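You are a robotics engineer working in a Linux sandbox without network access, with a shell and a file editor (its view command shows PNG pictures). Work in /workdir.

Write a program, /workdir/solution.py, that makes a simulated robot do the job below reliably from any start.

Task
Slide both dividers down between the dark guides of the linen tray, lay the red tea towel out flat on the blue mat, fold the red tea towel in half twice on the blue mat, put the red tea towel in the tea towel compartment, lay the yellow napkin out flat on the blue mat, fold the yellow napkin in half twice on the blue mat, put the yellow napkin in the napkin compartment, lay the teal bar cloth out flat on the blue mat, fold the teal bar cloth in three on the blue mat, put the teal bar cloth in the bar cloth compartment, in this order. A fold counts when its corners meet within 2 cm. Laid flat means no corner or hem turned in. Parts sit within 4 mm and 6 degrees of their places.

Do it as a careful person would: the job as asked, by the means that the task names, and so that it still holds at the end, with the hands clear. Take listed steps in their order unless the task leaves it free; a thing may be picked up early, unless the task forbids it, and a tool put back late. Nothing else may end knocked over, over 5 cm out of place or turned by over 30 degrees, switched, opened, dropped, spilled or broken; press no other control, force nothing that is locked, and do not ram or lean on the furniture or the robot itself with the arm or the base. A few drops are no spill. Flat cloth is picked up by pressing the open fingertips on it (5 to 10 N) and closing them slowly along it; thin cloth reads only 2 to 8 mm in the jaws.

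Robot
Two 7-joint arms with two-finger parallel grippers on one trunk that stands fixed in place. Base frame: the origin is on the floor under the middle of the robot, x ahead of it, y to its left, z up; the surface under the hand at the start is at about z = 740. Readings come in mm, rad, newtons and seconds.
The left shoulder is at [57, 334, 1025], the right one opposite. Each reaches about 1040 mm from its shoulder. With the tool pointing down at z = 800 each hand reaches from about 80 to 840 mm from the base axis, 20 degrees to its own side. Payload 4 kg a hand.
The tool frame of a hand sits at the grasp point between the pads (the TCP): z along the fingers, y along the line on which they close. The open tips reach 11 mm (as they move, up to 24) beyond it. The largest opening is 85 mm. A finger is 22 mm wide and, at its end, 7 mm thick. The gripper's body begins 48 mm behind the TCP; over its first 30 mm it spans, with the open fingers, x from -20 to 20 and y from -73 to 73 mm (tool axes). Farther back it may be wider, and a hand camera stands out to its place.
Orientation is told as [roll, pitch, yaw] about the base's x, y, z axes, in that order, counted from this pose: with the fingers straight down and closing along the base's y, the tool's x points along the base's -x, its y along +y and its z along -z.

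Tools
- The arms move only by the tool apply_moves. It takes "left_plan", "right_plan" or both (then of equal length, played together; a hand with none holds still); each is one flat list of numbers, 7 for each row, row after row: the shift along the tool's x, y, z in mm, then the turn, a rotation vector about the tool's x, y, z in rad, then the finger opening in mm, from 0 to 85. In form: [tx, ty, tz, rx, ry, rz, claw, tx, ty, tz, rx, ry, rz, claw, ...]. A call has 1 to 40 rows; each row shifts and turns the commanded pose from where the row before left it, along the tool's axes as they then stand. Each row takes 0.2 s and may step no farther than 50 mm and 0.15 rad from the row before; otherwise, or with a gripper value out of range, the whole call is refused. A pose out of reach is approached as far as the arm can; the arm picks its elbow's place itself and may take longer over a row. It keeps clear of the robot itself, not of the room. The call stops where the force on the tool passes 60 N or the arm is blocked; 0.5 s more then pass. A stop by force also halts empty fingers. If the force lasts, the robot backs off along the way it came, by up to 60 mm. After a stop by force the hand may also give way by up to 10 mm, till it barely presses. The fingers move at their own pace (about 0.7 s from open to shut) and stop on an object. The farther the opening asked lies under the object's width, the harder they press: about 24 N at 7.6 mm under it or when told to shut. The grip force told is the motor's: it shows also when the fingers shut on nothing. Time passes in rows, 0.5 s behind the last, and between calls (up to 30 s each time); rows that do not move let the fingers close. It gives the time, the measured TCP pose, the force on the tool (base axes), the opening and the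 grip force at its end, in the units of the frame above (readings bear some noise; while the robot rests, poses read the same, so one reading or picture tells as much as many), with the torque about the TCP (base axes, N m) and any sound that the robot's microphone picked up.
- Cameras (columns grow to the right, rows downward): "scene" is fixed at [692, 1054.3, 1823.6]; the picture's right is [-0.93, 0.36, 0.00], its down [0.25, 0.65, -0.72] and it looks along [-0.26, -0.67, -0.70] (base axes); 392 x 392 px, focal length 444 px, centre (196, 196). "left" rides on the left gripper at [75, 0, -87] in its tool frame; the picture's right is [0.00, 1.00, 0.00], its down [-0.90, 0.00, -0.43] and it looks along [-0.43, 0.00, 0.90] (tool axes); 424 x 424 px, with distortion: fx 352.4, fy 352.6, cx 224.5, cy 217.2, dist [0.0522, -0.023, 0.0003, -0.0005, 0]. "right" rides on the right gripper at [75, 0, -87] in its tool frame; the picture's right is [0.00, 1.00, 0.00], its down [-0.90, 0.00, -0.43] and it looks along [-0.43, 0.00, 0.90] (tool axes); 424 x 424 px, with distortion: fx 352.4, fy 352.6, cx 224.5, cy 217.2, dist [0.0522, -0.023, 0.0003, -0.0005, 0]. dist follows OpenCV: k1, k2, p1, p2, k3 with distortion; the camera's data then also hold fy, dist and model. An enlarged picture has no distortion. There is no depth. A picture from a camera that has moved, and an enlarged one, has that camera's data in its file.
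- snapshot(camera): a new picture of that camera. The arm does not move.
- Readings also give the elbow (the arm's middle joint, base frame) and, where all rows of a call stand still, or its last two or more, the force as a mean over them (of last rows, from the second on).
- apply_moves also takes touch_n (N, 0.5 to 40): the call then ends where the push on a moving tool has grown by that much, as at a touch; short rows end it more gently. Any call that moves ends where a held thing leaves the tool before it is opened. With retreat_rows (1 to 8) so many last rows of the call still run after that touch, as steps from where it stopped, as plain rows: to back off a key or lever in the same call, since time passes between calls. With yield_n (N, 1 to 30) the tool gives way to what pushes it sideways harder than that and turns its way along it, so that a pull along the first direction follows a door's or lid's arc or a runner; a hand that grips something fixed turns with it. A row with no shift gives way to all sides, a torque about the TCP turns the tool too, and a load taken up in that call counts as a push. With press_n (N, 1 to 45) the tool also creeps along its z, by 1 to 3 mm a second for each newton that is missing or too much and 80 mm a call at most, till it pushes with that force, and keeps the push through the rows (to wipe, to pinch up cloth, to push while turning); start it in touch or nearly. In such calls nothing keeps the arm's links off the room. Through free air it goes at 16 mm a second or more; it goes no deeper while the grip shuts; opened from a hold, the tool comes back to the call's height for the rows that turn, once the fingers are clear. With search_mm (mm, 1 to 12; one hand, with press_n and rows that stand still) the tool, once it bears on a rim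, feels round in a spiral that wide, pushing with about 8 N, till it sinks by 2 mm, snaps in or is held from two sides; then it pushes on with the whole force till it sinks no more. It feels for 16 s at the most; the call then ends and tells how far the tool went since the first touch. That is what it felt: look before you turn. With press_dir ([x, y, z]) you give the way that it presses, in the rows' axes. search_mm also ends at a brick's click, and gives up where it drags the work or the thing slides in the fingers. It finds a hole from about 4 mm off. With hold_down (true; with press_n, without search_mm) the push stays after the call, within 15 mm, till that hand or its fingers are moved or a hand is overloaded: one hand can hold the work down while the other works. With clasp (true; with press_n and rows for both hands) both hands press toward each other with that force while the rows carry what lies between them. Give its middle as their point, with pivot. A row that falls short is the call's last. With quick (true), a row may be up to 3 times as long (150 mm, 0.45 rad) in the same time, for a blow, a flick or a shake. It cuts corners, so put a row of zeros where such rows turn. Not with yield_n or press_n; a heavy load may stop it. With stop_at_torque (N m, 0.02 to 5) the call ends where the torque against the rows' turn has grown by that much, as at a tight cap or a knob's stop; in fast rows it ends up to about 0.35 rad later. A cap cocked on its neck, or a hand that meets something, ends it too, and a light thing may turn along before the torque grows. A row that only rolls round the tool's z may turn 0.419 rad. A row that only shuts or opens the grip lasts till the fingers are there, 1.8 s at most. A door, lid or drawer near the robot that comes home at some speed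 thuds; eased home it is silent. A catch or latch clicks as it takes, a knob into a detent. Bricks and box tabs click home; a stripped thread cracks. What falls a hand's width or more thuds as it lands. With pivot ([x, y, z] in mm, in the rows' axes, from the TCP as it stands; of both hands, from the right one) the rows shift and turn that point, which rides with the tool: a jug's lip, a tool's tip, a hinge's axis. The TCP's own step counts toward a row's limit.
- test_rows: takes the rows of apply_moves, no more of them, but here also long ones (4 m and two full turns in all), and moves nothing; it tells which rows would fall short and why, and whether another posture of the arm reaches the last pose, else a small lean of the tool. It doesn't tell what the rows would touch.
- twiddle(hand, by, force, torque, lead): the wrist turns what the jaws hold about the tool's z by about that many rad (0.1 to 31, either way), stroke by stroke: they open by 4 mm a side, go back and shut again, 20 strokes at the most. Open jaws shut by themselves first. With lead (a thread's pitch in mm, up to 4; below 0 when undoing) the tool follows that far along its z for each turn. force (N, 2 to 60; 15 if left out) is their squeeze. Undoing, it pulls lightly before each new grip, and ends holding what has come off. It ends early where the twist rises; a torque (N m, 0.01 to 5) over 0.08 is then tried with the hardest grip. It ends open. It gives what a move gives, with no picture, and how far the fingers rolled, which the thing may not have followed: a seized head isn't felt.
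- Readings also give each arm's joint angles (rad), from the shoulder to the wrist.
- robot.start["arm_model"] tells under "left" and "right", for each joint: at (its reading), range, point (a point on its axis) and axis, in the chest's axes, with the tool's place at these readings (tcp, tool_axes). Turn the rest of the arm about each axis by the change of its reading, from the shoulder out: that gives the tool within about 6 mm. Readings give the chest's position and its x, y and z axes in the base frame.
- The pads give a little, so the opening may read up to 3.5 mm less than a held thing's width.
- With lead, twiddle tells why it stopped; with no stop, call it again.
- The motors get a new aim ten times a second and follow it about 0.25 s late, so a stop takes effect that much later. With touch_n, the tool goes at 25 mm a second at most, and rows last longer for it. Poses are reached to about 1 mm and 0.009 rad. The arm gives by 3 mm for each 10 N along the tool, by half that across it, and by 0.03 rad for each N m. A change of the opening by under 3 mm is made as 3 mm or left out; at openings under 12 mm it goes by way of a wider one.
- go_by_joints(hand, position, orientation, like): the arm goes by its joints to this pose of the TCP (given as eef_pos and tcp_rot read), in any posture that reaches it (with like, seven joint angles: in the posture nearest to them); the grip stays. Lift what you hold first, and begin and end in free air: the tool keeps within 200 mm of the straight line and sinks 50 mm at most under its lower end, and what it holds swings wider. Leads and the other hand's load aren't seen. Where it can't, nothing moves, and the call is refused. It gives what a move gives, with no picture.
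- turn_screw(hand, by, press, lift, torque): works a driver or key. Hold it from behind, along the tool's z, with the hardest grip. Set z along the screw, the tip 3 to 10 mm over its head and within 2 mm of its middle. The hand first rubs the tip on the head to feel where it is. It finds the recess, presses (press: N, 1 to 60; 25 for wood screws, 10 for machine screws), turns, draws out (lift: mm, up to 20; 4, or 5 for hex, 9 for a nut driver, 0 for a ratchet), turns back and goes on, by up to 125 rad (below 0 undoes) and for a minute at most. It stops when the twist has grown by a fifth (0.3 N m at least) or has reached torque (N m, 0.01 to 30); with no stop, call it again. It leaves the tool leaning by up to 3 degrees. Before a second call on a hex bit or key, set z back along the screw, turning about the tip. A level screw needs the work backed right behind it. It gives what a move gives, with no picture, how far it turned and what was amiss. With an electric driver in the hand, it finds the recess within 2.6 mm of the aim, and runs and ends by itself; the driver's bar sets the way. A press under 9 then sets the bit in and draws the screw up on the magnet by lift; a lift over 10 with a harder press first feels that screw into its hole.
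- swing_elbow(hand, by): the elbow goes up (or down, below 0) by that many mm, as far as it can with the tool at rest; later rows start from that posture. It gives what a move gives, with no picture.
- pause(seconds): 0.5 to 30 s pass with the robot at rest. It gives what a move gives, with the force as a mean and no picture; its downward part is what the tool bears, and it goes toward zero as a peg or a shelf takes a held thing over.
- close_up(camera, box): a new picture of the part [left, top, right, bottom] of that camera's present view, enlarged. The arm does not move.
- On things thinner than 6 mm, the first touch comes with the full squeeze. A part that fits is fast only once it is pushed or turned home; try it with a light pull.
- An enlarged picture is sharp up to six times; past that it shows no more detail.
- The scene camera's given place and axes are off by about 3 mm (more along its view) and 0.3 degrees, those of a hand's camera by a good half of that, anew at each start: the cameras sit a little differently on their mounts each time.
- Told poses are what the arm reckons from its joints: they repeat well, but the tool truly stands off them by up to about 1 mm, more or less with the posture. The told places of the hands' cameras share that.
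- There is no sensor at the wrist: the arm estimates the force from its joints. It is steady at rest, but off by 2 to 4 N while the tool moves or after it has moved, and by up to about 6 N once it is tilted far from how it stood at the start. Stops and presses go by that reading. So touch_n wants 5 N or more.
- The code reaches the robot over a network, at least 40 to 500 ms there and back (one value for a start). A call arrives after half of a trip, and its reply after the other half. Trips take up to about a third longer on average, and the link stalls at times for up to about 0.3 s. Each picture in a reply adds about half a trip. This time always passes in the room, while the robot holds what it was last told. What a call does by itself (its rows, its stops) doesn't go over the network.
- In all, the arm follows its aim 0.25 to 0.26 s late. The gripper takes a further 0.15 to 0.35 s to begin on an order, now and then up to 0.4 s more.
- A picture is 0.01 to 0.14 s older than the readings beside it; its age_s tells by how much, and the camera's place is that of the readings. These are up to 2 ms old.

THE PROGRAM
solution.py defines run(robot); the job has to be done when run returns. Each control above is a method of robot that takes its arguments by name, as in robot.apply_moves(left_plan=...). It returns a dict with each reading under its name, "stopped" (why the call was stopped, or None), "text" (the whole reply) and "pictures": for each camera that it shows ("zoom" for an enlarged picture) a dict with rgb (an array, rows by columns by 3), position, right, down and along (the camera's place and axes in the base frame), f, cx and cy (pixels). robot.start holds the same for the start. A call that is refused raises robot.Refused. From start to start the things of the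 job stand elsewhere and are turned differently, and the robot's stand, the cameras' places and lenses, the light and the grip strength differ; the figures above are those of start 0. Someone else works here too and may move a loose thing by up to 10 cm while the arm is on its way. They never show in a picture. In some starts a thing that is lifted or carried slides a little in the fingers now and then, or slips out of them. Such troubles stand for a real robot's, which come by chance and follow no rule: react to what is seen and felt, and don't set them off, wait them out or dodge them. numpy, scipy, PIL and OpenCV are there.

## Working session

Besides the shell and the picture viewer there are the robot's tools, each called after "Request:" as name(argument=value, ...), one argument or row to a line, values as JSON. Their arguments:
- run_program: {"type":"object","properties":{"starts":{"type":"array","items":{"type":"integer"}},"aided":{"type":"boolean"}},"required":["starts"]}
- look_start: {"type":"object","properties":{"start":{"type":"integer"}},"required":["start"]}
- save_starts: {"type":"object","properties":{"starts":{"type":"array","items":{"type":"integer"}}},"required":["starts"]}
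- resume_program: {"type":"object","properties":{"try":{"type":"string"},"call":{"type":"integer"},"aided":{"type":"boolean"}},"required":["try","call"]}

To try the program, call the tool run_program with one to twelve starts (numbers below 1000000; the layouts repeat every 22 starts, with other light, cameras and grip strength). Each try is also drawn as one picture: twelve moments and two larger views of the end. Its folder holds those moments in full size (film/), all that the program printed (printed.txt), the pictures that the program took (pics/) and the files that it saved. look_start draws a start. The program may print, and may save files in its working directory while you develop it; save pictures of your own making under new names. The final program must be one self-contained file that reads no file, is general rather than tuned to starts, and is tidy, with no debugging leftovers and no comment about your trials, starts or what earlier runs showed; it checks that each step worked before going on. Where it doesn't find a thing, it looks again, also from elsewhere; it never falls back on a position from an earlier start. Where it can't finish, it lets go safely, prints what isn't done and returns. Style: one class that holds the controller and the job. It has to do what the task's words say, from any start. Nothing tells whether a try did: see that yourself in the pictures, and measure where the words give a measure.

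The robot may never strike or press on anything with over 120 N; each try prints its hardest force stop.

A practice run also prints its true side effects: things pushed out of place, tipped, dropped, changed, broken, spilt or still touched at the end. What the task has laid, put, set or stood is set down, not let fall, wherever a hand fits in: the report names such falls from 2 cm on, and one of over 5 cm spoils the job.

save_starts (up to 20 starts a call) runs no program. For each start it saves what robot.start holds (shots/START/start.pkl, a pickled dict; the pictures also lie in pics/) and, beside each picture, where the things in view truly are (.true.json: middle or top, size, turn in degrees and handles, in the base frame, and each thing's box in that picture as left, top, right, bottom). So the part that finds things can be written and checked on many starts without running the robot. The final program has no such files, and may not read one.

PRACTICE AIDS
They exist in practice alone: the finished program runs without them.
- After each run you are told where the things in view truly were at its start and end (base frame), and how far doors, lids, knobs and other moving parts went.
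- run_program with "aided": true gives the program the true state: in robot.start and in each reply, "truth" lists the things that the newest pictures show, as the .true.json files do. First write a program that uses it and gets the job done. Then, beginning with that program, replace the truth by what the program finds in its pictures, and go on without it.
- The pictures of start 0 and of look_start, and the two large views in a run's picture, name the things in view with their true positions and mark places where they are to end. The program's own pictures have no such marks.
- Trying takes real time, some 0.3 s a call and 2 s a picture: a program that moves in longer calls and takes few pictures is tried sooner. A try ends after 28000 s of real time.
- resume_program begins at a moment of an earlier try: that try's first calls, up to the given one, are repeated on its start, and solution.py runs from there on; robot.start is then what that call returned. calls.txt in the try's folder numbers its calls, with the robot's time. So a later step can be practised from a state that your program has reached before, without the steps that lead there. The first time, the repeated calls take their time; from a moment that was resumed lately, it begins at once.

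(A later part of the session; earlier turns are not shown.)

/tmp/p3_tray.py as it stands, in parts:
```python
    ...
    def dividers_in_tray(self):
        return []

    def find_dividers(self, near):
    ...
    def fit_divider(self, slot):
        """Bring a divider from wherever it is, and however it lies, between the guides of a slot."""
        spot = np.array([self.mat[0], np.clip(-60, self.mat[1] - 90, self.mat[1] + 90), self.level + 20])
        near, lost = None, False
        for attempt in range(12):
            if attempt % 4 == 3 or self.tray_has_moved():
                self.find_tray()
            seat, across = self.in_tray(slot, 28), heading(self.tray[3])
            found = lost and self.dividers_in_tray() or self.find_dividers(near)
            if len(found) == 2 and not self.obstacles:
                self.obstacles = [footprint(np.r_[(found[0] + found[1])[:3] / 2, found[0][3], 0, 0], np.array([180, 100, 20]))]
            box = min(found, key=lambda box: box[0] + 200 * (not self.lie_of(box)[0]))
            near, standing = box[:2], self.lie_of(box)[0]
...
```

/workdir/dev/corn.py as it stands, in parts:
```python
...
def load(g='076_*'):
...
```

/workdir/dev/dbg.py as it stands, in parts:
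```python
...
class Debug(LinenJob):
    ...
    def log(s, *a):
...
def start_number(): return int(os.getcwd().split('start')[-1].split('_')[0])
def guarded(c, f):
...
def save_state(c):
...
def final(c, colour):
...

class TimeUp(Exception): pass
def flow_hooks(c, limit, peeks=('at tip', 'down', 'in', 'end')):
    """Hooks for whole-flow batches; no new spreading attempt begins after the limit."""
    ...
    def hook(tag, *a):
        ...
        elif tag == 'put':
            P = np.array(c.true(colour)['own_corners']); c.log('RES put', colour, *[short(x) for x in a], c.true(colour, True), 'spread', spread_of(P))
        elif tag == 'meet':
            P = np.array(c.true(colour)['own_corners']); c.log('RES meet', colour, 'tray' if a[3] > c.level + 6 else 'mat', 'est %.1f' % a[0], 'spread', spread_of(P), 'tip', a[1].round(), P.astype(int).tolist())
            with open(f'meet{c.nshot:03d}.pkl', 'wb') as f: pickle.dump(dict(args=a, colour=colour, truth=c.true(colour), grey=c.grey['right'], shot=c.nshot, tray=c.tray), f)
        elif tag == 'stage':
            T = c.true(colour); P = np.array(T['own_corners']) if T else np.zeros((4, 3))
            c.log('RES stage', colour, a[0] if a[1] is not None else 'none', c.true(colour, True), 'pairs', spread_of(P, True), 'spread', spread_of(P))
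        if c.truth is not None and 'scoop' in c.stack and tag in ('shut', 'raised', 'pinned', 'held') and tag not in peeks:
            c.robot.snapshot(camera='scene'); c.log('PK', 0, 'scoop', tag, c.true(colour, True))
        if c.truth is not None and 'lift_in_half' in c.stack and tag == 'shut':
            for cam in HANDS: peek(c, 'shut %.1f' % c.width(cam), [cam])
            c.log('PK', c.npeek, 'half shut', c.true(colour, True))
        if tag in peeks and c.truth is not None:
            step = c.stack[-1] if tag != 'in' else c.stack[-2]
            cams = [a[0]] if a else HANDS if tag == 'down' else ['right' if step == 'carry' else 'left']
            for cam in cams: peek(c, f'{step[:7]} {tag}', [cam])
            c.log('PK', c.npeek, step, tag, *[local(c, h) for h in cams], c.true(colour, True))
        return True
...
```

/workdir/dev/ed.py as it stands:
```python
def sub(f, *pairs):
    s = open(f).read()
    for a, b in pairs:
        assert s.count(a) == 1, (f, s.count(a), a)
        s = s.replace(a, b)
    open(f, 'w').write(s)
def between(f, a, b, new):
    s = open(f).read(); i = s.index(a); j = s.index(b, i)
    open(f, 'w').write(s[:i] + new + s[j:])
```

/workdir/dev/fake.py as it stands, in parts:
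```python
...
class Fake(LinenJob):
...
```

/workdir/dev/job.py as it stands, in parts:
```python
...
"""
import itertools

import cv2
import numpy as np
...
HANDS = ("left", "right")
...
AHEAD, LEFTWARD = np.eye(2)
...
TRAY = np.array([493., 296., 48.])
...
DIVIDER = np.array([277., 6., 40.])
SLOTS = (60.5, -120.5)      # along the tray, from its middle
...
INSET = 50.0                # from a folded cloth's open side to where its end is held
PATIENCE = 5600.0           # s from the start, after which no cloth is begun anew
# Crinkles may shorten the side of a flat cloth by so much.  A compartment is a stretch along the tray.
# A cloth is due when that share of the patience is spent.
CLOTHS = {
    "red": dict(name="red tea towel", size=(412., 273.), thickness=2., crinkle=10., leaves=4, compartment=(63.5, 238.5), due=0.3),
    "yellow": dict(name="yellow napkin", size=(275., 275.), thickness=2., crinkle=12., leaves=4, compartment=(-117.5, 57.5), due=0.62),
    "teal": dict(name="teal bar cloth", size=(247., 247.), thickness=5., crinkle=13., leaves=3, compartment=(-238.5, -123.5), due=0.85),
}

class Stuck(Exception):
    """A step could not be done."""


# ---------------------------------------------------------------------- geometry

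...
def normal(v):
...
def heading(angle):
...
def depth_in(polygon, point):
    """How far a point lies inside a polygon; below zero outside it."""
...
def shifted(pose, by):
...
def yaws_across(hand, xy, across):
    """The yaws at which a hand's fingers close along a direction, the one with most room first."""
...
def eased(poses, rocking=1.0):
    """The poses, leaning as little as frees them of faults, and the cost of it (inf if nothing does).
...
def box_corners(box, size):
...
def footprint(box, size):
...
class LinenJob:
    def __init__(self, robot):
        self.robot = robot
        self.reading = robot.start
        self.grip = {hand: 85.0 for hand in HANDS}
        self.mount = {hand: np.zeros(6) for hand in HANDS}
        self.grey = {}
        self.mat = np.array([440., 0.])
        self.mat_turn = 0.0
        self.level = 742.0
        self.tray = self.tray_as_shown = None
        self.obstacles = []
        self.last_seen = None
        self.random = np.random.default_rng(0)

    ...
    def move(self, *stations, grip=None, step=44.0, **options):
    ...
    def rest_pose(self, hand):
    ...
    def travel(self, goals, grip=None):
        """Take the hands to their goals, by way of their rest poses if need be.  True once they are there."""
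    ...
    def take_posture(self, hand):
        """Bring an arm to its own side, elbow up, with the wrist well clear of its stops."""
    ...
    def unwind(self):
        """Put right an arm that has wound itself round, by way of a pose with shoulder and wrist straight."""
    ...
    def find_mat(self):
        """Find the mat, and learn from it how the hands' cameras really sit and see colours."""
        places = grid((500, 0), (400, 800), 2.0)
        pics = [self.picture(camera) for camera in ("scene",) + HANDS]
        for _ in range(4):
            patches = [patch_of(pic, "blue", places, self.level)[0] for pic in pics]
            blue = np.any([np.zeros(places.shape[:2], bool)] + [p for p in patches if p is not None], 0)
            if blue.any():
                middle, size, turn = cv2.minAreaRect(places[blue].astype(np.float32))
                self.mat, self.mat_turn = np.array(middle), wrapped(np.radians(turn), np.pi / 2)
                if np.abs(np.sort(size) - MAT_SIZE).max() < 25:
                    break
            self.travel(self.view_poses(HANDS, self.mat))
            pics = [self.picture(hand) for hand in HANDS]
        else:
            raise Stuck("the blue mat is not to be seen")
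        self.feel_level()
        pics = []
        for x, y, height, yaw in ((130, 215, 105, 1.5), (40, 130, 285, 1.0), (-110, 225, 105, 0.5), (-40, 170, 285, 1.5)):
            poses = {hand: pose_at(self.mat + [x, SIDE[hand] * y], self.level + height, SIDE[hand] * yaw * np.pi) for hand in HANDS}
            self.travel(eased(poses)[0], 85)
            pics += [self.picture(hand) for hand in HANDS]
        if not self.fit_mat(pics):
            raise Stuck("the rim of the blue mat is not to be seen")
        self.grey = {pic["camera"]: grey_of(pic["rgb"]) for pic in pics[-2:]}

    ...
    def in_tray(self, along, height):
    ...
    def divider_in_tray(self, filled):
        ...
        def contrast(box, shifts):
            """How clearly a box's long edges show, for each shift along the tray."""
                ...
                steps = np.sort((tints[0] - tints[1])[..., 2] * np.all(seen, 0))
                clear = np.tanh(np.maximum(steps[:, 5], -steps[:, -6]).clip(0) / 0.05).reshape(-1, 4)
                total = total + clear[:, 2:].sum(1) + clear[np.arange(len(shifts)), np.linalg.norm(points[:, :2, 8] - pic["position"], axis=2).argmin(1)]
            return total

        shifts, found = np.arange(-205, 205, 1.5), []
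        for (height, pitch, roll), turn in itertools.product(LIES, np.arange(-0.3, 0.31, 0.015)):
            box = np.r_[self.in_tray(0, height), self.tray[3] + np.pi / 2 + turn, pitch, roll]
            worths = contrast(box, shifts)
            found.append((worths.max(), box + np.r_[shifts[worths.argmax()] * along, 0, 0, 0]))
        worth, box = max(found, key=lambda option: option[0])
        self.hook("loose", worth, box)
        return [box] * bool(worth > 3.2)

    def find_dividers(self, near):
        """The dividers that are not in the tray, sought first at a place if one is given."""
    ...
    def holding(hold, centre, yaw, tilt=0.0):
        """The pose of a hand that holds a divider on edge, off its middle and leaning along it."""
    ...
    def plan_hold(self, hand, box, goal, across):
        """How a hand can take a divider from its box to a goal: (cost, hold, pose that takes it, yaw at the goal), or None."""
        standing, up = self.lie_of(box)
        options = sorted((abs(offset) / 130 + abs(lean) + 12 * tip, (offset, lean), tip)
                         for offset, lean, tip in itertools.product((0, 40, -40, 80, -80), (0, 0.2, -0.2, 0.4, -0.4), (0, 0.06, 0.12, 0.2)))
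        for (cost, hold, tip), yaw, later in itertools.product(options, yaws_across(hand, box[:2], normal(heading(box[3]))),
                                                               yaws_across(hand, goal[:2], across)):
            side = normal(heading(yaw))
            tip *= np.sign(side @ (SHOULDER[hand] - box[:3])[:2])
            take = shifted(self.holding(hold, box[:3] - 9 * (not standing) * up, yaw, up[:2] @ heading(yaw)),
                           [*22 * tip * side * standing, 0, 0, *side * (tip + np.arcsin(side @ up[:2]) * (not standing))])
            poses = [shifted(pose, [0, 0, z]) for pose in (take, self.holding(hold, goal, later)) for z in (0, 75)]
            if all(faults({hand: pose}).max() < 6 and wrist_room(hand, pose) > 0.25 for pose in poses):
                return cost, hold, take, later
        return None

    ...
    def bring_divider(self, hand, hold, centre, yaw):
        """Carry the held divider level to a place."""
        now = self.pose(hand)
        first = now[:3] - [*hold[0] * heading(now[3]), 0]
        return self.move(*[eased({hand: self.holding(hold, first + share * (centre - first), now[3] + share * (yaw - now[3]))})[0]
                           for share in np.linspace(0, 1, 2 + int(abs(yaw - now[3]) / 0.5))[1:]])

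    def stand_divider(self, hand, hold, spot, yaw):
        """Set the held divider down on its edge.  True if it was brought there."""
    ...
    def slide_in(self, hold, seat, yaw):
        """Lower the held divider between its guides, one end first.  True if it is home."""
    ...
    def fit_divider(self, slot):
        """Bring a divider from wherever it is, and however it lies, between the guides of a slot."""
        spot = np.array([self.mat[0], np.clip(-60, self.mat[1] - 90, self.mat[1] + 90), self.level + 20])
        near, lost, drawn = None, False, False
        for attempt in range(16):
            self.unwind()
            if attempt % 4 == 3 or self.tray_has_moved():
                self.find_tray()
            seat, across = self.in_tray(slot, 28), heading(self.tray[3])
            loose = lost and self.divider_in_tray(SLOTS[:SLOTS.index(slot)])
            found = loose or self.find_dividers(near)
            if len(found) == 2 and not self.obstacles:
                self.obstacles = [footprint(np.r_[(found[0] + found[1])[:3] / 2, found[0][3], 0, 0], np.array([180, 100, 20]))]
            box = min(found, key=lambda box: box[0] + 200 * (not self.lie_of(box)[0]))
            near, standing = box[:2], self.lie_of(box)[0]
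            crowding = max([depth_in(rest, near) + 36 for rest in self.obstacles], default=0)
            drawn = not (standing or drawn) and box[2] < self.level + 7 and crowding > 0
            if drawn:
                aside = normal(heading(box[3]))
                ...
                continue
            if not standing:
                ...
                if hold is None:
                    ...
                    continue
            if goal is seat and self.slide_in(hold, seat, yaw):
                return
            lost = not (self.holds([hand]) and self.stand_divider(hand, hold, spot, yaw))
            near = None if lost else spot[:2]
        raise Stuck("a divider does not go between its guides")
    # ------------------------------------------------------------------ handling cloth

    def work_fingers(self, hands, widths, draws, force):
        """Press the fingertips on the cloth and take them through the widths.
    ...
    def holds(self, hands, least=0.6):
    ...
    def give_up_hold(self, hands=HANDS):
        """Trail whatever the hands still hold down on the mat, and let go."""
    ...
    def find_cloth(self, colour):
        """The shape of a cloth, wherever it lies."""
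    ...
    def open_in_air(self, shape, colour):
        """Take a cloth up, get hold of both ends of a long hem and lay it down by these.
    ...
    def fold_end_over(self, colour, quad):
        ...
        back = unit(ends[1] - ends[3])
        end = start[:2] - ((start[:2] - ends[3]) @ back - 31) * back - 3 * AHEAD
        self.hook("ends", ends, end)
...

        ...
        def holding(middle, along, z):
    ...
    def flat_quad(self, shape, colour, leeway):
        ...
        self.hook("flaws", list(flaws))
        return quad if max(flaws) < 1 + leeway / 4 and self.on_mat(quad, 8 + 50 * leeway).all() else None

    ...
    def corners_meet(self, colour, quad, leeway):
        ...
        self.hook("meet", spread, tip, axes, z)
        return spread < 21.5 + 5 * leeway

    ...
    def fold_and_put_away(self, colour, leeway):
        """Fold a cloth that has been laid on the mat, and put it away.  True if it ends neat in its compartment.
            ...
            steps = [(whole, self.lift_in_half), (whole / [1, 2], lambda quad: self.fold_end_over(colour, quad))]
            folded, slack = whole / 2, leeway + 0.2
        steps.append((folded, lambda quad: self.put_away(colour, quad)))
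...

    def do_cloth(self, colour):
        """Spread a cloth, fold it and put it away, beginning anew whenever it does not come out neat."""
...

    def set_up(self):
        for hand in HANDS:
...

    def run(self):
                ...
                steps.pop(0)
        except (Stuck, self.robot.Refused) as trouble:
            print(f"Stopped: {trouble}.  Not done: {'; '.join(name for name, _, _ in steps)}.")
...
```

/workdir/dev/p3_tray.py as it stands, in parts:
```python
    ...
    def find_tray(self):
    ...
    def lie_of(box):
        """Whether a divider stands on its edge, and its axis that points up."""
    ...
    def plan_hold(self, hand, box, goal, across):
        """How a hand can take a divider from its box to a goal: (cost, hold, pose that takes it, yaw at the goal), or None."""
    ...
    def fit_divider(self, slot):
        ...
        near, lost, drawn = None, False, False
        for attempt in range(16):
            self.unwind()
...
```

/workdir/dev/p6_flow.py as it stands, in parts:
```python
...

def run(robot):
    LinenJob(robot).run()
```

```bash
cd /workdir; ls -d runs/07[0-7]_* | sed 's/_start.*//' | uniq -c; cat > dev/airstat.py <<'E'
import glob, re, sys, numpy as np
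rows = []
for f in sorted(glob.glob('/workdir/runs/%s_*/log.txt' % sys.argv[1])):
    cur = None; prev = 'first'
    for l in open(f):
        m = re.match(r'\[ *(\d+) +(\d+) +\d+\] (.*)', l)
        if not m: continue
        c, t, s = m.groups(); t = int(t)
        if s.startswith('> do_cloth'): prev = 'first'
        if s.startswith('> open_in_air'):
            cur = dict(run=f.split('/')[3], colour=s.split()[-1], t=t, seq=[], w=None, area=int(re.search(r'area (\d+)', s).group(1)), prev=prev)
        if cur is None: continue
        if s.startswith('RES pinched') and not cur['seq']: cur['w'] = float(s[13:-1].split(',')[0])
        elif s.startswith('RES choice'): cur['seq'].append('tip' + ('!' if 'sure: True' in s else '?'))
        elif s.startswith('< take_tip False'): cur['seq'].append('MISS')
        elif s.startswith('< hand_over False'): cur['seq'].append('OVER')
        elif s.startswith('> trace_hem'): cur['seq'].append('tr')
        elif s.startswith('< trace_hem'): cur['seq'][-1] += '=' + s[12:15]
        elif s.startswith('< lay_out'): cur['seq'].append('lay' + s[10])
        elif 'left the tool' in s: cur['seq'].append('L')
        elif s.startswith('RES stage'):
            w = s.split(); cur['ok'] = w[3] == '0'; cur['open'] = w[4][1:-1]; cur['dt'] = t - cur['t']; rows.append(cur); cur = None; prev = 'again'
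for colour in ('red', 'yellow', 'teal'):
    R = [r for r in rows if r['colour'] == colour]
    print(colour, len(R), 'ok', sum(r['ok'] for r in R), 'time', sum(r['dt'] for r in R))
    if colour in sys.argv[2:]:
        for r in sorted(R, key=lambda r: r['w'] or 0): print('  ', r['run'][:3], r['run'][9:], r['prev'][0], r['area'] // 1000, r['w'], r['dt'], 'OK' if r['ok'] else '--', r['open'], ' '.join(r['seq']))
E
python3 dev/airstat.py '07[2-7]' red yellow
```

```text
      1 runs/070
      1 runs/071
      1 runs/072
      1 runs/073
     12 runs/074
     12 runs/075
     12 runs/076
     12 runs/077
red 57 ok 22 time 14882
   074 128 a 87 1.7 475 -- 0.18 tip! tr tr=273 tr L L tr tip? tip! MISS tip! MISS
   077 158 a 101 1.9 251 OK 0.99 tip! tr=273 tr=412 layT
   076 151 a 107 2.0 128 OK 0.97 tip! tr=412 layT
   076 153 f 28 2.0 335 OK 0.97 tip! tr=273 tr L L tr=412 layT
   076 153 a 105 2.0 311 OK 0.99 tip! tr=273 tr=412 layT
   077 165 a 105 2.0 110 -- 0.98 tip! tr=412 layT
   077 165 a 111 2.0 350 OK 0.98 tip! MISS tip! tr=273 tr tr L tip! tr=412 layT
   074 120 a 29 2.1 247 -- 0.96 tip! tr=273 tr L=412 layT
   074 120 a 107 2.1 376 OK 0.99 tip! tr=273 tr L tr L=412 layT
   075 134 a 109 2.1 407 -- 0.81 tip? tip! tr L L tr=273 tr L tr=412 layT
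   075 135 f 29 2.2 325 -- 0.87 tip? tip! tr=273 tr=412 layT
   074 120 f 28 2.3 115 OK 0.98 tip! tr=412 layT
   074 124 f 26 2.3 298 OK 1.0 tip! tr=273 tr tr L=412 layT
   076 146 a 107 2.3 212 OK 0.98 tip! tr=273 tr=412 layT
   075 138 f 29 2.4 358 -- 0.25 tip! tr=273 tr tr
   077 158 a 107 2.4 364 -- 0.9 tip! tr tr tip! tr=273 tr=412 layT
   075 134 f 28 2.7 142 -- 0.18 tip?
   076 151 f 26 2.7 146 -- 0.15 tip! MISS
   077 156 f 28 2.7 483 -- 0.17 tip! tr=273 tr tr L tip! MISS tip! MISS tip! MISS
   077 158 f 26 2.7 367 -- 0.96 tip! tr=273 tr L tr=412 layT
   077 161 f 29 2.8 78 -- 0.14 
   077 165 f 28 2.8 208 OK 0.98 tip! tr L L=273 tr=412 layT
   075 142 f 28 2.9 189 -- 0.17 tip?
   076 144 a 20 2.9 336 -- 0.95 tip! tip! tr=273 tr tr=412 layT
   076 146 f 26 3.0 87 -- 0.16 
   075 140 f 30 3.1 545 OK 1.0 tip? tip? MISS tip? MISS tip! tr=273 tr L L L tr=412 layT
   075 133 f 26 3.2 255 OK 0.95 tip! tr=273 tr=412 layT
   077 161 a 11 3.2 247 OK 0.99 tip! tr=273 tr=412 layT
   077 163 a 29 3.2 206 -- 0.16 tip! tip! MISS
   074 122 f 27 3.6 714 OK 1.0 tip! tr L tr=273 tr tr tip? tip? MISS tip! tr=412 layT
   074 126 f 26 3.6 368 -- 0.95 tip? tip! tr=273 tr tr=412 layT
   074 128 f 26 3.6 336 -- 0.78 tip? MISS tip? tip? MISS tip! tr L=412 layT
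   076 144 f 27 3.6 368 -- 0.21 tip! tr=273 tr L L tr L
   077 163 a 15 3.6 164 -- 0.2 tip!
   074 130 a 29 4.0 252 -- 0.16 tip? tip? MISS tip? MISS tip? MISS
   075 136 a 16 4.0 284 -- 0.18 tip? tip? tip? tip?
   076 151 a 14 4.1 84 -- 0.2 
   074 123 f 26 4.4 257 -- 0.16 tip? tip! MISS tip? MISS tip? MISS
   075 136 f 26 4.4 81 -- 0.19 
   076 146 a 14 4.6 291 -- 0.96 tip! tr=273 tr L L tr=412 layT
   075 141 f 27 4.8 279 OK 0.99 tip! tr L=273 tr L L tr=412 layT
   077 163 f 26 4.8 212 OK 0.99 tip! tr=273 tr=412 layT
   075 132 f 26 4.9 216 OK 1.0 tip! tr=273 tr=412 layT
   076 151 a 18 5.1 170 -- 0.96 tip! tr=412 layT
   075 136 a 17 5.6 224 -- 0.17 tip? tip? MISS tip? MISS tip? MISS
   076 149 f 25 5.6 193 OK 0.99 tip! tr=273 tr L=412 layT
   077 165 a 28 6.0 92 -- 0.2 
   075 134 a 18 6.3 196 -- 0.97 tip! tr=273 tr=412 layT
   074 130 f 25 6.4 343 OK 0.99 tip? MISS tip? tip! tr=273 tr L=412 layT
   075 132 a 30 6.4 273 -- 0.17 tip? tip? tip? MISS tip?
   076 149 f 32 6.5 183 OK 0.96 tip! tr=273 tr=412 layT
   076 149 f 28 6.8 311 -- 0.64 tip! tr=273 tr=412 layT
   075 142 a 17 7.0 281 -- 0.11 tip? MISS tip? tip? MISS tip? MISS
   075 138 a 25 7.1 206 OK 0.98 tip! tr=273 tr=412 layT
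   077 156 a 16 7.1 185 -- 0.14 tip! tr tr
   077 161 a 28 7.6 170 -- 0.17 tip!
   077 161 a 16 8.8 198 OK 0.99 tip! tr=273 tr=412 layT
yellow 43 ok 39 time 8436
   074 121 f 25 1.5 253 OK 0.96 tip? tip! tr=275 layT
   076 145 f 19 1.5 136 OK 0.98 tip! tr=275 layT
   076 145 a 20 1.5 146 OK 0.96 tip! tr=275 layT
   075 133 f 24 1.6 225 OK 0.99 tip? tip! tr=275 layT
   074 129 a 24 1.7 264 OK 0.96 tip! tr=275 layF tip! tr=275 layT
   076 155 f 24 1.7 230 OK 0.99 tip? tip! tr=275 layT
   074 125 f 24 1.9 159 OK 0.97 tip! tr=275 layT
   074 127 f 27 1.9 153 OK 0.99 tip! tr=275 layT
   077 159 f 22 1.9 223 OK 0.97 tip? tip! tr=275 layT
   077 162 a 36 1.9 204 OK 0.98 tip? tip! tr=275 layT
   074 123 f 24 2.0 131 OK 0.97 tip! tr L=275 layT
   074 131 a 35 2.0 133 OK 0.98 tip! tr=275 layT
   075 141 f 28 2.0 200 OK 0.98 tip? tip! tr=275 layT
   076 145 f 24 2.0 156 OK 0.98 tip! tr=275 layT
   076 145 a 34 2.0 172 OK 0.98 tip! tr=275 layT
   076 147 f 24 2.0 123 OK 0.98 tip! tr=275 layT
   076 148 a 72 2.0 330 OK 0.96 tip? tip! tr=275 layF tip! tr=275 layT
   077 157 a 56 2.0 119 OK 0.98 tip! tr=275 layT
   075 139 f 27 2.1 133 OK 0.97 tip! tr=275 layT
   076 150 f 17 2.1 157 OK 0.98 tip! tr=275 layT
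   076 152 f 24 2.1 216 OK 0.98 tip? tip! tr=275 layT
   075 135 f 27 2.2 150 OK 0.98 tip! tr=275 layT
   075 137 f 22 2.3 139 OK 0.98 tip! tr=275 layT
   076 148 a 19 2.3 144 OK 0.97 tip! tr=275 layT
   076 150 f 22 2.3 149 OK 0.97 tip! tr=275 layT
   074 125 a 17 2.4 333 OK 0.98 tip! tr tr tip? MISS tip? tip! tr=275 layT
   074 131 f 21 2.4 217 OK 0.98 tip? tip! tr=275 layT
   076 147 f 20 2.4 338 OK 0.98 tip? MISS tip? tip? MISS tip! tr=275 layT
   076 154 f 22 2.4 172 OK 0.98 tip! tr=275 layT
   077 157 a 34 2.4 166 -- 0.75 tip! tr=275 layT
   077 157 a 17 2.4 262 -- 0.95 tip? tip! tr=275 layT
   077 159 a 20 2.4 158 OK 0.98 tip! tr=275 layT
   076 150 a 18 2.9 137 -- 0.24 tip! tr L
   076 152 a 19 2.9 448 OK 0.98 tip! tr tr tip? MISS tip! tr tr tip! tr=275 layT
   077 162 f 24 2.9 239 OK 0.97 tip! tr tr tip! tr=275 layT
   074 124 f 22 3.0 187 OK 0.97 tip? tip! tr=275 layT
   076 148 f 20 3.1 161 -- 0.96 tip! tr=275 layT
   076 154 a 38 3.5 140 OK 0.97 tip! tr=275 layT
   074 129 f 22 3.9 259 OK 0.98 tip? tip? tip! tr=275 layT
   077 166 f 26 4.1 307 OK 0.97 tip? tip? MISS tip! tr=275 layT
   075 137 a 18 4.8 186 OK 0.97 tip! tr=275 layT
   076 154 f 27 7.7 140 OK 0.98 tip! tr=275 layT
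   077 157 f 27 8.5 141 OK 0.98 tip! tr=275 layT
teal 8 ok 7 time 1334
```

```bash
cd /workdir; cat > dev/dp.py <<'E'
import numpy as np
rng = np.random.default_rng(0); N = 400000
true = 20.5 * np.exp(0.3 * rng.normal(size=N)); u = rng.random(N)
est = true + 2 * rng.normal(size=N) - 8 * (u < .15) + 6 * (u > .88)
ok = 0.5 * (true <= 20) + 0.2 * (true <= 25) + 0.3 * (true <= 33)
edges = np.arange(6, 46, 1.); k = np.clip(np.digitize(est, edges), 0, len(edges) - 1)
pe = np.bincount(k, minlength=len(edges)) / N; pok = np.bincount(k, ok, len(edges)) / np.maximum(np.bincount(k, minlength=len(edges)), 1)
print(np.c_[edges, pok][8:30:2].round(2).tolist())
T, dt = 10600, 20; n = T // dt
nxt = 0.9 * (1 - np.exp(-np.maximum(T - dt * np.arange(n + 1) - 0, 0) / 450))
for name, mean in (('yellow', 700), ('red', 1900)):
    V = np.zeros(n + 1); thr = np.zeros(n + 1)
    for i in range(n - 1, -1, -1):
        p = dt / mean; acc = pok * nxt[i + 1] > V[i + 1]
        V[i] = (1 - p) * V[i + 1] + p * (pe * np.maximum(pok * nxt[i + 1], V[i + 1])).sum(); thr[i] = edges[acc].max() if acc.any() else 0
    print(name, [(round(i / n, 2), thr[i], round(V[i], 2)) for i in range(0, n, n // 14)]); nxt = V
E
python3 dev/dp.py
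```

```text
[[14.0, 0.91], [16.0, 0.91], [18.0, 0.89], [20.0, 0.78], [22.0, 0.65], [24.0, 0.55], [26.0, 0.47], [28.0, 0.39], [30.0, 0.34], [32.0, 0.29], [34.0, 0.21]]
yellow [(0.0, np.float64(11.0), np.float64(0.84)), (0.07, np.float64(12.0), np.float64(0.83)), (0.14, np.float64(12.0), np.float64(0.83)), (0.21, np.float64(12.0), np.float64(0.83)), (0.28, np.float64(16.0), np.float64(0.82)), (0.35, np.float64(17.0), np.float64(0.81)), (0.42, np.float64(17.0), np.float64(0.8)), (0.49, np.float64(18.0), np.float64(0.79)), (0.56, np.float64(18.0), np.float64(0.77)), (0.63, np.float64(19.0), np.float64(0.74)), (0.7, np.float64(20.0), np.float64(0.7)), (0.77, np.float64(21.0), np.float64(0.63)), (0.84, np.float64(23.0), np.float64(0.51)), (0.91, np.float64(28.0), np.float64(0.31)), (0.98, np.float64(38.0), np.float64(0.04))]
red [(0.0, np.float64(19.0), np.float64(0.67)), (0.07, np.float64(20.0), np.float64(0.65)), (0.14, np.float64(20.0), np.float64(0.63)), (0.21, np.float64(20.0), np.float64(0.61)), (0.28, np.float64(20.0), np.float64(0.58)), (0.35, np.float64(21.0), np.float64(0.55)), (0.42, np.float64(22.0), np.float64(0.52)), (0.49, np.float64(22.0), np.float64(0.47)), (0.56, np.float64(24.0), np.float64(0.42)), (0.63, np.float64(25.0), np.float64(0.36)), (0.7, np.float64(27.0), np.float64(0.29)), (0.77, np.float64(30.0), np.float64(0.21)), (0.84, np.float64(33.0), np.float64(0.12)), (0.91, np.float64(36.0), np.float64(0.04)), (0.98, np.float64(42.0), np.float64(0.0))]
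```

```bash
cd /workdir/dev; python3 - <<'E'
from ed import *
sub('p1_head.py',
 ("import itertools\n", "import itertools\nimport time\n"),
 ("PATIENCE = 5600.0           # s from the start, after which no cloth is begun anew\n", "PATIENCE = 25000.0          # s by the clock, after which no cloth is begun anew\n"),
 ("compartment=(63.5, 238.5), due=0.3)", "compartment=(63.5, 238.5), due=0.1)"),
 ("due=0.85)", "due=0.8)"),
 ('''class Stuck(Exception):
    """A step could not be done."""


''', ''))
sub('p2_core.py',
 ("        self.reading = robot.start\n", "        self.reading = robot.start\n        self.begun = time.time()\n"))
sub('p3_tray.py',
 ('''            worths = contrast(box, shifts)
''', '''            clearance = np.ptp(box_corners(box, DIVIDER) @ along) / 2 + 2
            fits = np.all([np.abs(shifts - slot) > clearance for slot in filled], 0) | (height > TRAY[2])
            worths = contrast(box, shifts) * fits
'''),
 ('''        for (cost, hold, tip), yaw, later in itertools.product(options, yaws_across(hand, box[:2], normal(heading(box[3]))),
                                                               yaws_across(hand, goal[:2], across)):
''', '''        turns = itertools.product(yaws_across(hand, box[:2], normal(heading(box[3]))), yaws_across(hand, goal[:2], across))
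        for (cost, hold, tip), (yaw, later) in itertools.product(options, [turn for turn in turns if np.ptp(turn) < 2]):
'''),
 ('''        """Carry the held divider level to a place."""
        now = self.pose(hand)
        first = now[:3] - [*hold[0] * heading(now[3]), 0]
        return self.move(*[eased({hand: self.holding(hold, first + share * (centre - first), now[3] + share * (yaw - now[3]))})[0]
                           for share in np.linspace(0, 1, 2 + int(abs(yaw - now[3]) / 0.5))[1:]])
''', '''        """Carry the held divider level to a place.  Where the hand has to lean, it goes higher by as much as an end may sag."""
        now, way = self.pose(hand), []
        first = now[:3] - [*hold[0] * heading(now[3]), 0]
        for share in np.linspace(0, 1, 2 + int(abs(yaw - now[3]) / 0.5))[1:]:
            pose = level = self.holding(hold, first + share * (centre - first), now[3] + share * (yaw - now[3]))
            for _ in range(3):
                sag = (DIVIDER[0] / 2 + abs(hold[0])) * np.linalg.norm(pose[4:] - level[4:])
                pose = eased({hand: shifted(level, [0, 0, sag])})[0][hand]
            way.append({hand: pose})
        return self.move(*way)
'''),
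 ('''        """Bring a divider from wherever it is, and however it lies, between the guides of a slot."""
''', '''        """Bring a divider from wherever it is, and however it lies, between the guides of a slot.

        Each time that it misses them, it is offered a little farther to one side or the other."""
'''),
 ("        near, lost, drawn = None, False, False\n", "        near, lost, drawn, misses = None, False, False, 0\n"),
 ('''            seat, across = self.in_tray(slot, 28), heading(self.tray[3])
''', '''            offset, across = (0, -2.2, 2.2, 0, -4.4, 4.4)[misses % 6], heading(self.tray[3])
            seat = self.in_tray(slot + offset, 28)
'''),
 ('''            if goal is seat and self.slide_in(hold, seat, yaw):
                return
            lost = not (self.holds([hand]) and self.stand_divider(hand, hold, spot, yaw))
            near = None if lost else spot[:2]
''', '''            if goal is seat and self.slide_in(hold, seat, yaw):
                self.tray[:2] += offset * across
                return
            misses += goal is seat and self.holds([hand])
            stood = self.holds([hand]) and self.stand_divider(hand, hold, spot, yaw)
            near = (spot if stood else self.pose(hand))[:2]
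            lost = not stood and depth_in(footprint(self.tray, TRAY), near) > -100
'''),
 ("            found = loose or self.find_dividers(near)\n", "            found = loose or self.find_dividers(None if lost else near)\n"),
)
sub('p5_fold.py', ("@ back - 31) * back", "@ back - 29) * back"))
sub('p6_flow.py',
 ("8 + 50 * leeway", "8 + 25 * leeway"),
 ("return spread < 21.5 + 5 * leeway", "return spread < 19.5 + 6 * leeway"),
 ("folded, slack = whole / 2, leeway + 0.2", "folded, slack = whole / 2, leeway + 0.8"))
between('p6_flow.py', "    def do_cloth(", "    def set_up(", '''    def spent(self):
        return (time.time() - self.begun) / PATIENCE

    def do_cloth(self, colour):
        """Spread a cloth, fold it and put it away, beginning anew whenever it does not come out neat."""
        self.last_seen, mishaps = None, 0
        while self.spent() < 1:
            try:
                self.unwind()
                shape, self.last_seen = self.last_seen or self.find_cloth(colour), None
                if not self.open_in_air(shape, colour):
                    self.give_up_hold()
                overdue = (self.spent() - CLOTHS[colour]["due"]) / max(1 - self.spent(), 0.01)
                if self.fold_and_put_away(colour, np.clip(0.65 * overdue, 0, 2)):
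                    return
                mishaps = 0
            except Exception:
                mishaps += 1
                if mishaps > 3:
                    raise
                self.give_up_hold()
        raise RuntimeError(f"the {CLOTHS[colour]['name']} does not come out neat")

''')
sub('p6_flow.py', ("except (Stuck, self.robot.Refused) as trouble:", "except Exception as trouble:"))
E
sed -i 's/raise Stuck(/raise RuntimeError(/' p[0-9]_*.py; grep -n Stuck *.py | grep -v '^job.py' | head; ./build.sh; cat t8.py; sed -n 1,80p fake.py
```

```text
job_063b.py:46:class Stuck(Exception):
job_063b.py:637:            raise Stuck("the blue mat is not to be seen")
job_063b.py:645:            raise Stuck("the rim of the blue mat is not to be seen")
job_063b.py:748:        raise Stuck("the linen tray is not to be seen")
job_063b.py:816:        raise Stuck("a divider is not to be seen")
job_063b.py:968:                raise Stuck("a divider is out of reach")
job_063b.py:985:        raise Stuck("a divider does not go between its guides")
job_063b.py:1114:        raise Stuck(f"the {CLOTHS[colour]['name']} is not to be seen")
job_063b.py:1134:            raise Stuck(f"the {CLOTHS[colour]['name']} is out of reach")
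job_063b.py:1663:        raise Stuck(f"the {CLOTHS[colour]['name']} does not come out neat")
from fake import *
for mat in ([440, 10], [440, 210], [490, -140], [390, 10], [490, 210], [390, -140]):
  for dt in ([0, 0], [100, 0], [0, -100], [-100, 0]):
    c = Fake(mat); c.tray[:2] += dt; print(mat, dt); c.tray_has_moved = lambda: False; c.width = lambda h: max(c.grip[h], 3.5)
    c.shape_in = lambda *a: dict(middle=c.q.mean(0), outline=np.vstack([np.linspace(c.q[k], c.q[(k + 1) % 4], 100) for k in range(4)])); c.picture = lambda cam: None
    job.leaf_corners = lambda *a: []
    def close_up(hand, point, half):
        p = c.pose(hand); A = axes_of(p); eye = p[:3] + A @ CAMERA; d = (point - eye) @ A
        uv = np.array([d[1], d @ [-.9, 0, -.43]]) / (d @ [-.43, 0, .9]) * 352
        if dt == [0, 0] and mat == [440, 10] or np.abs(uv).max() > 110: print('   view', p.round(2), (eye - point).round(), uv.round())
    c.close_up = close_up
    def rect(mid, sx, sy): return c.mat + mid + np.array([[-1, -1], [1, -1], [1, 1], [-1, 1]]) * [sx / 2, sy / 2]
    for colour, w, d in (('red', 412, 273), ('yellow', 275, 275)):
        c.q = rect([-20, -94 + w / 4], d / 2, w / 2); c.corners_meet(colour, c.q, 0); c.put_away(colour, c.q)
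        c.corners_meet(colour, rect(c.compartment(colour) - c.mat + [0, 110 - w / 4], d / 2, w / 2), 0)
        c.worst = {k: v for k, v in c.worst.items() if v[0].max() > 5 or v[1] < .3 or v[3] < 8}; c.show(); c.worst = {}
"""A kinematic stand-in for the robot, to catch plain errors and refused rows before a try."""
import sys, pickle; sys.path.insert(0, '/workdir/dev')
from dbg import *
import glob
class Fake(LinenJob):
    def __init__(s, mat, pics=None):
        class R: start = {}
        super().__init__(R()); s.mat = np.array(mat, float); s.tray = np.r_[s.mat + [85, -420], 764, 0, 0, 0]
        s.P = {h: s.rest_pose(h) for h in HANDS}; s.reading = dict(stopped=None, text=''); s.pics = pics; s.worst = {}
    def log(s, *a): print(*a)
    def pose(s, h): return s.P[h].copy()
    def width(s, h): return max(s.grip[h], 1.5)
    def force(s, h): return np.zeros(3)
    def picture(s, cam): return s.pics.pop(0)
    def play(s, path, grips=None, **o):
        import inspect
        who = [f.function for f in inspect.stack() if f.function not in ('play', 'move', 'nudge', 'set_fingers', '<module>')][0]
        for k, poses in enumerate(path):
            for h, p in poses.items():
                a, b = axes_of(s.P[h]), axes_of(p); ang = Rotation.from_matrix(a.T @ b).magnitude(); d = np.linalg.norm(p[:3] - TIP * b[:, 2] - s.P[h][:3] + TIP * a[:, 2])
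                if ang > .15 or d > 50: print('REFUSED', who, ang, d)
                s.P[h] = p
                if grips is not None: s.grip[h] = np.broadcast_to(grips, len(path))[k]
            low = min((arm_of(h, p)[0][4:13, 2] - ARM_RADII[4:13]).min() for h, p in s.P.items()) - s.level
            w = s.worst.setdefault(who, [np.zeros(7), 9, 999, 999]); w[3] = min(w[3], (np.linalg.norm(np.maximum(np.abs(arm_of('right', s.P['right'])[0] - s.tray[:3]) - TRAY / 2, 0), axis=1) - ARM_RADII).min()); w[0] = np.maximum(w[0], faults(s.P, 0)); w[1] = min(w[1], *[wrist_room(h, p) for h, p in s.P.items()]); w[2] = min(w[2], low)
        return True
    def show(s):
        for k, w in s.worst.items():
            if w[0].max() > 5 or w[1] < .3 or w[2] < 20 or w[3] < 25: print('   ', k, w[0].round(), 'room %.2f low %d tray %d' % tuple(w[1:]))
if __name__ == '__main__':
    from show import load
    for mat in ([440, 10], [440, -90], [440, 210], [490, -140], [390, 10]):
        for colour in ('red', 'teal'):
            c = Fake(mat); print(mat, colour); c.width = lambda h: max(c.grip[h], 1.5)
            def tips_from(hand, colour, az):
                axis = c.work_place()
                out = heading(az); pose = pose_at(axis, c.level + 75, az + SIDE[hand] * np.pi, 0.77 * out)
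                c.move(eased({hand: shifted(pose, np.r_[265 * out, 118] - axes_of(pose) @ CAMERA)})[0], grip=85)
                p = c.pose(hand); eye = p[:3] + axes_of(p) @ CAMERA; H = c.pose(OTHER[hand])
                pts = H[:3] + spun(np.array([[30, 20, 0.], [48, 20, 18], [12, 20, 18]]) - [0, 0, 370 if colour == 'red' else 250], H[3])
                return eye, [pts - eye], lambda p: np.zeros(len(p), bool)
            c.side_view = tips_from
            t = np.linspace(0, 6.28, 100); mid = c.mat + ([200, 430] if colour == 'red' else [290, 150])
            print(c.open_in_air(dict(outline=mid + 80 * heading(t).T, middle=mid), colour)); c.show(); c.worst = {}
            for tr in HANDS:
                top = c.presenting(OTHER[tr], colour, .6); c.P.update(top); c.P.update(c.tracing(tr, top[OTHER[tr]], CLOTHS[colour]['size'][0] - 50, 40)); c.lay_out(tr, colour, .6); print('  tracer', tr); c.show(); c.worst = {}
```

```bash
cd /workdir/dev; python3 - <<'E'
from ed import *
sub('p3_tray.py',
 ("self.find_dividers(None if lost else near)\n", '''self.find_dividers(near)
            if not found:
                near, lost = None, True
                continue
'''),
 ('''        raise RuntimeError("a divider is not to be seen")
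''', "        return []\n"),
 ('raise RuntimeError("a divider does not go between its guides")', 'raise RuntimeError("the divider is not to be seen, or does not go between its guides")'),
 ("for attempt in range(16):", "for attempt in range(12):"))
between('p6_flow.py', "    def do_cloth(", "def run(robot)", '''    def do_cloth(self, colour):
        """Spread a cloth, fold it and put it away, beginning anew whenever it does not come out neat."""
        self.last_seen = None
        while self.spent() < 1:
            self.unwind()
            shape, self.last_seen = self.last_seen or self.find_cloth(colour), None
            if not self.open_in_air(shape, colour):
                self.give_up_hold()
            overdue = (self.spent() - CLOTHS[colour]["due"]) / max(1 - self.spent(), 0.01)
            if self.fold_and_put_away(colour, np.clip(0.65 * overdue, 0, 2)):
                return
        raise RuntimeError("time is up before it has come out neat")

    def set_up(self):
        for hand in HANDS:
            self.take_posture(hand)
        self.find_mat()
        self.find_tray()

    def carry_out(self, name, step, *arguments):
        """Do a step, beginning anew with empty hands after a mishap.  True once it is done."""
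        for _ in range(5):
            try:
                step(*arguments)
                return True
            except Exception as trouble:
                print(f"Trouble in {name}: {trouble}.")
                self.give_up_hold()
            if self.spent() > 1:
                break
        return False

    def run(self):
        steps = [("finding the mat and the tray", self.set_up)]
        steps += [(f"fitting divider {number}", self.fit_divider, slot) for number, slot in enumerate(SLOTS, 1)]
        steps += [(f"folding and putting away the {cloth['name']}", self.do_cloth, colour) for colour, cloth in CLOTHS.items()]
        while steps and self.carry_out(*steps[0]):
            steps.pop(0)
        self.travel({hand: self.rest_pose(hand) for hand in HANDS}, 85)
        if steps:
            print(f"Not done: {'; '.join(step[0] for step in steps)}.")
        else:
            print("The dividers are in, and the three cloths lie folded in their compartments.")


''')
E
./build.sh; cat > t9.py <<'E'
from fake import *
import importlib.util
spec = importlib.util.spec_from_file_location('old', '/tmp/old.py'); old = importlib.util.module_from_spec(spec); spec.loader.exec_module(old)
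rng = np.random.default_rng(0); res = []
import json
for f in sorted(glob.glob('/workdir/shots/*/pics/*scene.true.json'))[:44]:
    T = json.load(open(f)); T = T if isinstance(T, list) else list(T.values())[0]
    mat = np.array([t for t in T if 'mat' in t['name']][0]['centre'][:2]); c = Fake(mat)
    spot = np.array([c.mat[0], np.clip(-60, c.mat[1] - 90, c.mat[1] + 90), c.level + 20])
    boxes = [np.r_[t['centre'], np.radians(t['yaw']), 0, 0] for t in T if t['name'] == 'bamboo divider'] + [np.r_[spot, np.pi / 2, 0, 0]]
    boxes += [np.r_[c.mat + rng.uniform([-120, -200], [300, 300]), 745, rng.uniform(0, 3.14), 0, np.pi / 2], np.r_[c.in_tray(rng.uniform(-200, 200), 11), np.pi / 2, 0, np.pi / 2]]
    for k, box in enumerate(boxes):
        for slot in SLOTS:
            row = []
            for cls in (old.LinenJob, LinenJob):
                plans = [cls.plan_hold(c, h, box, g, AHEAD) for h, g in [('right', c.in_tray(slot, 28))] * c.lie_of(box)[0] + [('left', spot), ('right', spot)]]
                row.append([round(p[0], 1) if p else None for p in plans])
            if row[0] != row[1]: print(mat.round(), k, slot, box[:4].round(1), row)
E
cat bak078/p[0-9]_*.py > /tmp/old.py; time python3 t9.py | head -60
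```

```text
Traceback (most recent call last):
  File "/workdir/dev/t9.py", line 8, in <module>
    mat = np.array([t for t in T if 'mat' in t['name']][0]['centre'][:2]); c = Fake(mat)
                               ^
TypeError: 'float' object is not iterable

real	0m0.358s
user	0m0.523s
sys	0m0.038s
```

```bash
cd /workdir/dev; ls ../shots | head -30 | tr '\n' ' '; python3 - <<'E'
import json, glob
f = sorted(glob.glob('/workdir/shots/*/pics/*scene.true.json'))[0]
T = json.load(open(f)); print({k: (v if not isinstance(v, list) else [ (t['name'], t.get('centre'), t.get('yaw'), t.get('size')) if isinstance(t, dict) else t for t in v]) for k, v in T.items()})
E
```

```text
0 1 10 11 12 13 14 15 16 17 18 19 2 20 21 3 4 5 6 7 8 9 {'time_s': 0.0, 'things': [('bamboo divider', [712.0, -68.0, 766.0], -89.0, [277.0, 6.0, 40.0]), ('bamboo divider', [762.0, -68.0, 766.0], -89.0, [277.0, 6.0, 40.0]), ('red tea towel', [656.0, 425.0, 757.0], None, None), ('blue mat', None, -90.0, [480.0, 360.0]), ('tea towel compartment', None, -90.0, [280.0, 175.0]), ('yellow napkin', [392.0, 437.0, 756.0], None, None), ('napkin compartment', None, -90.0, [280.0, 175.0]), ('teal bar cloth', [699.0, 153.0, 764.0], None, None), ('bar cloth compartment', None, -90.0, [280.0, 115.0]), ('bamboo linen tray', [525.0, -410.0, 764.0], -90.0, [296.0, 493.0, 48.0]), ('divider rest', [737.0, -68.0, 750.0], -89.0, [180.0, 100.0, 20.0])]}
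```

```bash
cd /workdir/dev; python3 - <<'E'
from ed import *
sub('t9.py', ("T = T if isinstance(T, list) else list(T.values())[0]", "T = T['things']"),
 ("np.array([t for t in T if 'mat' in t['name']][0]['centre'][:2])", "np.array([t for t in T if 'linen tray' in t['name']][0]['centre'][:2]) - [85, -420]"))
E
time python3 t9.py | head -60
```

```text
Traceback (most recent call last):
  File "/workdir/dev/t9.py", line 8, in <module>
    mat = np.array([t for t in T if 'linen tray' in t['name']][0]['centre'][:2]) - [85, -420]; c = Fake(mat)
                   ~~~~~~~~~~~~~~~~~~~~~~~~~~~~~~~~~~~~~~~~~~~^^^
IndexError: list index out of range

real	0m1.953s
user	0m2.115s
sys	0m0.044s
```

```bash
cd /workdir/dev; python3 - <<'E'
from ed import *
sub('t9.py', ("T = T['things']\n", "T = T['things']\n    if not any('linen tray' in t['name'] for t in T): continue\n"))
E
time python3 t9.py | head -60
```

```text
real	0m5.247s
user	0m5.421s
sys	0m0.028s
```

```bash
cd /workdir/dev; python3 - <<'E'
from ed import *
sub('dbg.py', ("class TimeUp(Exception): pass", "class TimeUp(BaseException): pass"))
between('dbg.py', "        if c.truth is not None and 'scoop' in c.stack", "        if tag in peeks and c.truth is not None:", "")
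E
cat > ../solution.py <<'E'
import sys; sys.path.insert(0, '/workdir/dev')
from dbg import *
def run(robot):
    n = start_number(); c = Debug(robot); flow_hooks(c, 4700, peeks=('down', 'end'))
    def go():
        c.set_up()
        for slot in SLOTS:
            if not c.carry_out('divider', c.fit_divider, slot): return
        save_state(c)
        try:
            for colour in (('red', 'yellow', 'teal') if n % 2 else ('yellow', 'teal', 'red')):
                c.log('RES done', colour, c.carry_out(colour, c.do_cloth, colour))
        except TimeUp: c.log('RES time up'); c.stack = []; c.give_up_hold()
    guarded(c, go)
E
python3 t8.py | tail -12; python3 -c "
import sys; sys.path.insert(0,'/workdir'); import solution"
```

```text
    scoop [0. 0. 0. 0. 0. 0. 6.] room 0.71 low -10 tray 16
    carry [0. 0. 0. 0. 0. 0. 0.] room 1.76 low 5 tray -28
[390, -140] [0, -100]
    scoop [0. 0. 0. 0. 0. 0. 6.] room 0.71 low -10 tray 78
    carry [0. 0. 0. 0. 1. 0. 0.] room 1.76 low 11 tray -14
    scoop [0. 0. 0. 0. 0. 0. 6.] room 0.71 low -10 tray 78
    carry [0. 0. 0. 0. 0. 0. 0.] room 1.76 low 7 tray -28
[390, -140] [-100, 0]
    scoop [0. 0. 0. 0. 0. 0. 6.] room 0.71 low -10 tray 16
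    carry [0. 0. 0. 0. 0. 0. 0.] room 1.76 low 11 tray -20
    scoop [0. 0. 0. 0. 0. 0. 6.] room 0.71 low -10 tray 16
    carry [0. 0. 0. 0. 0. 0. 0.] room 1.76 low 5 tray -28
```

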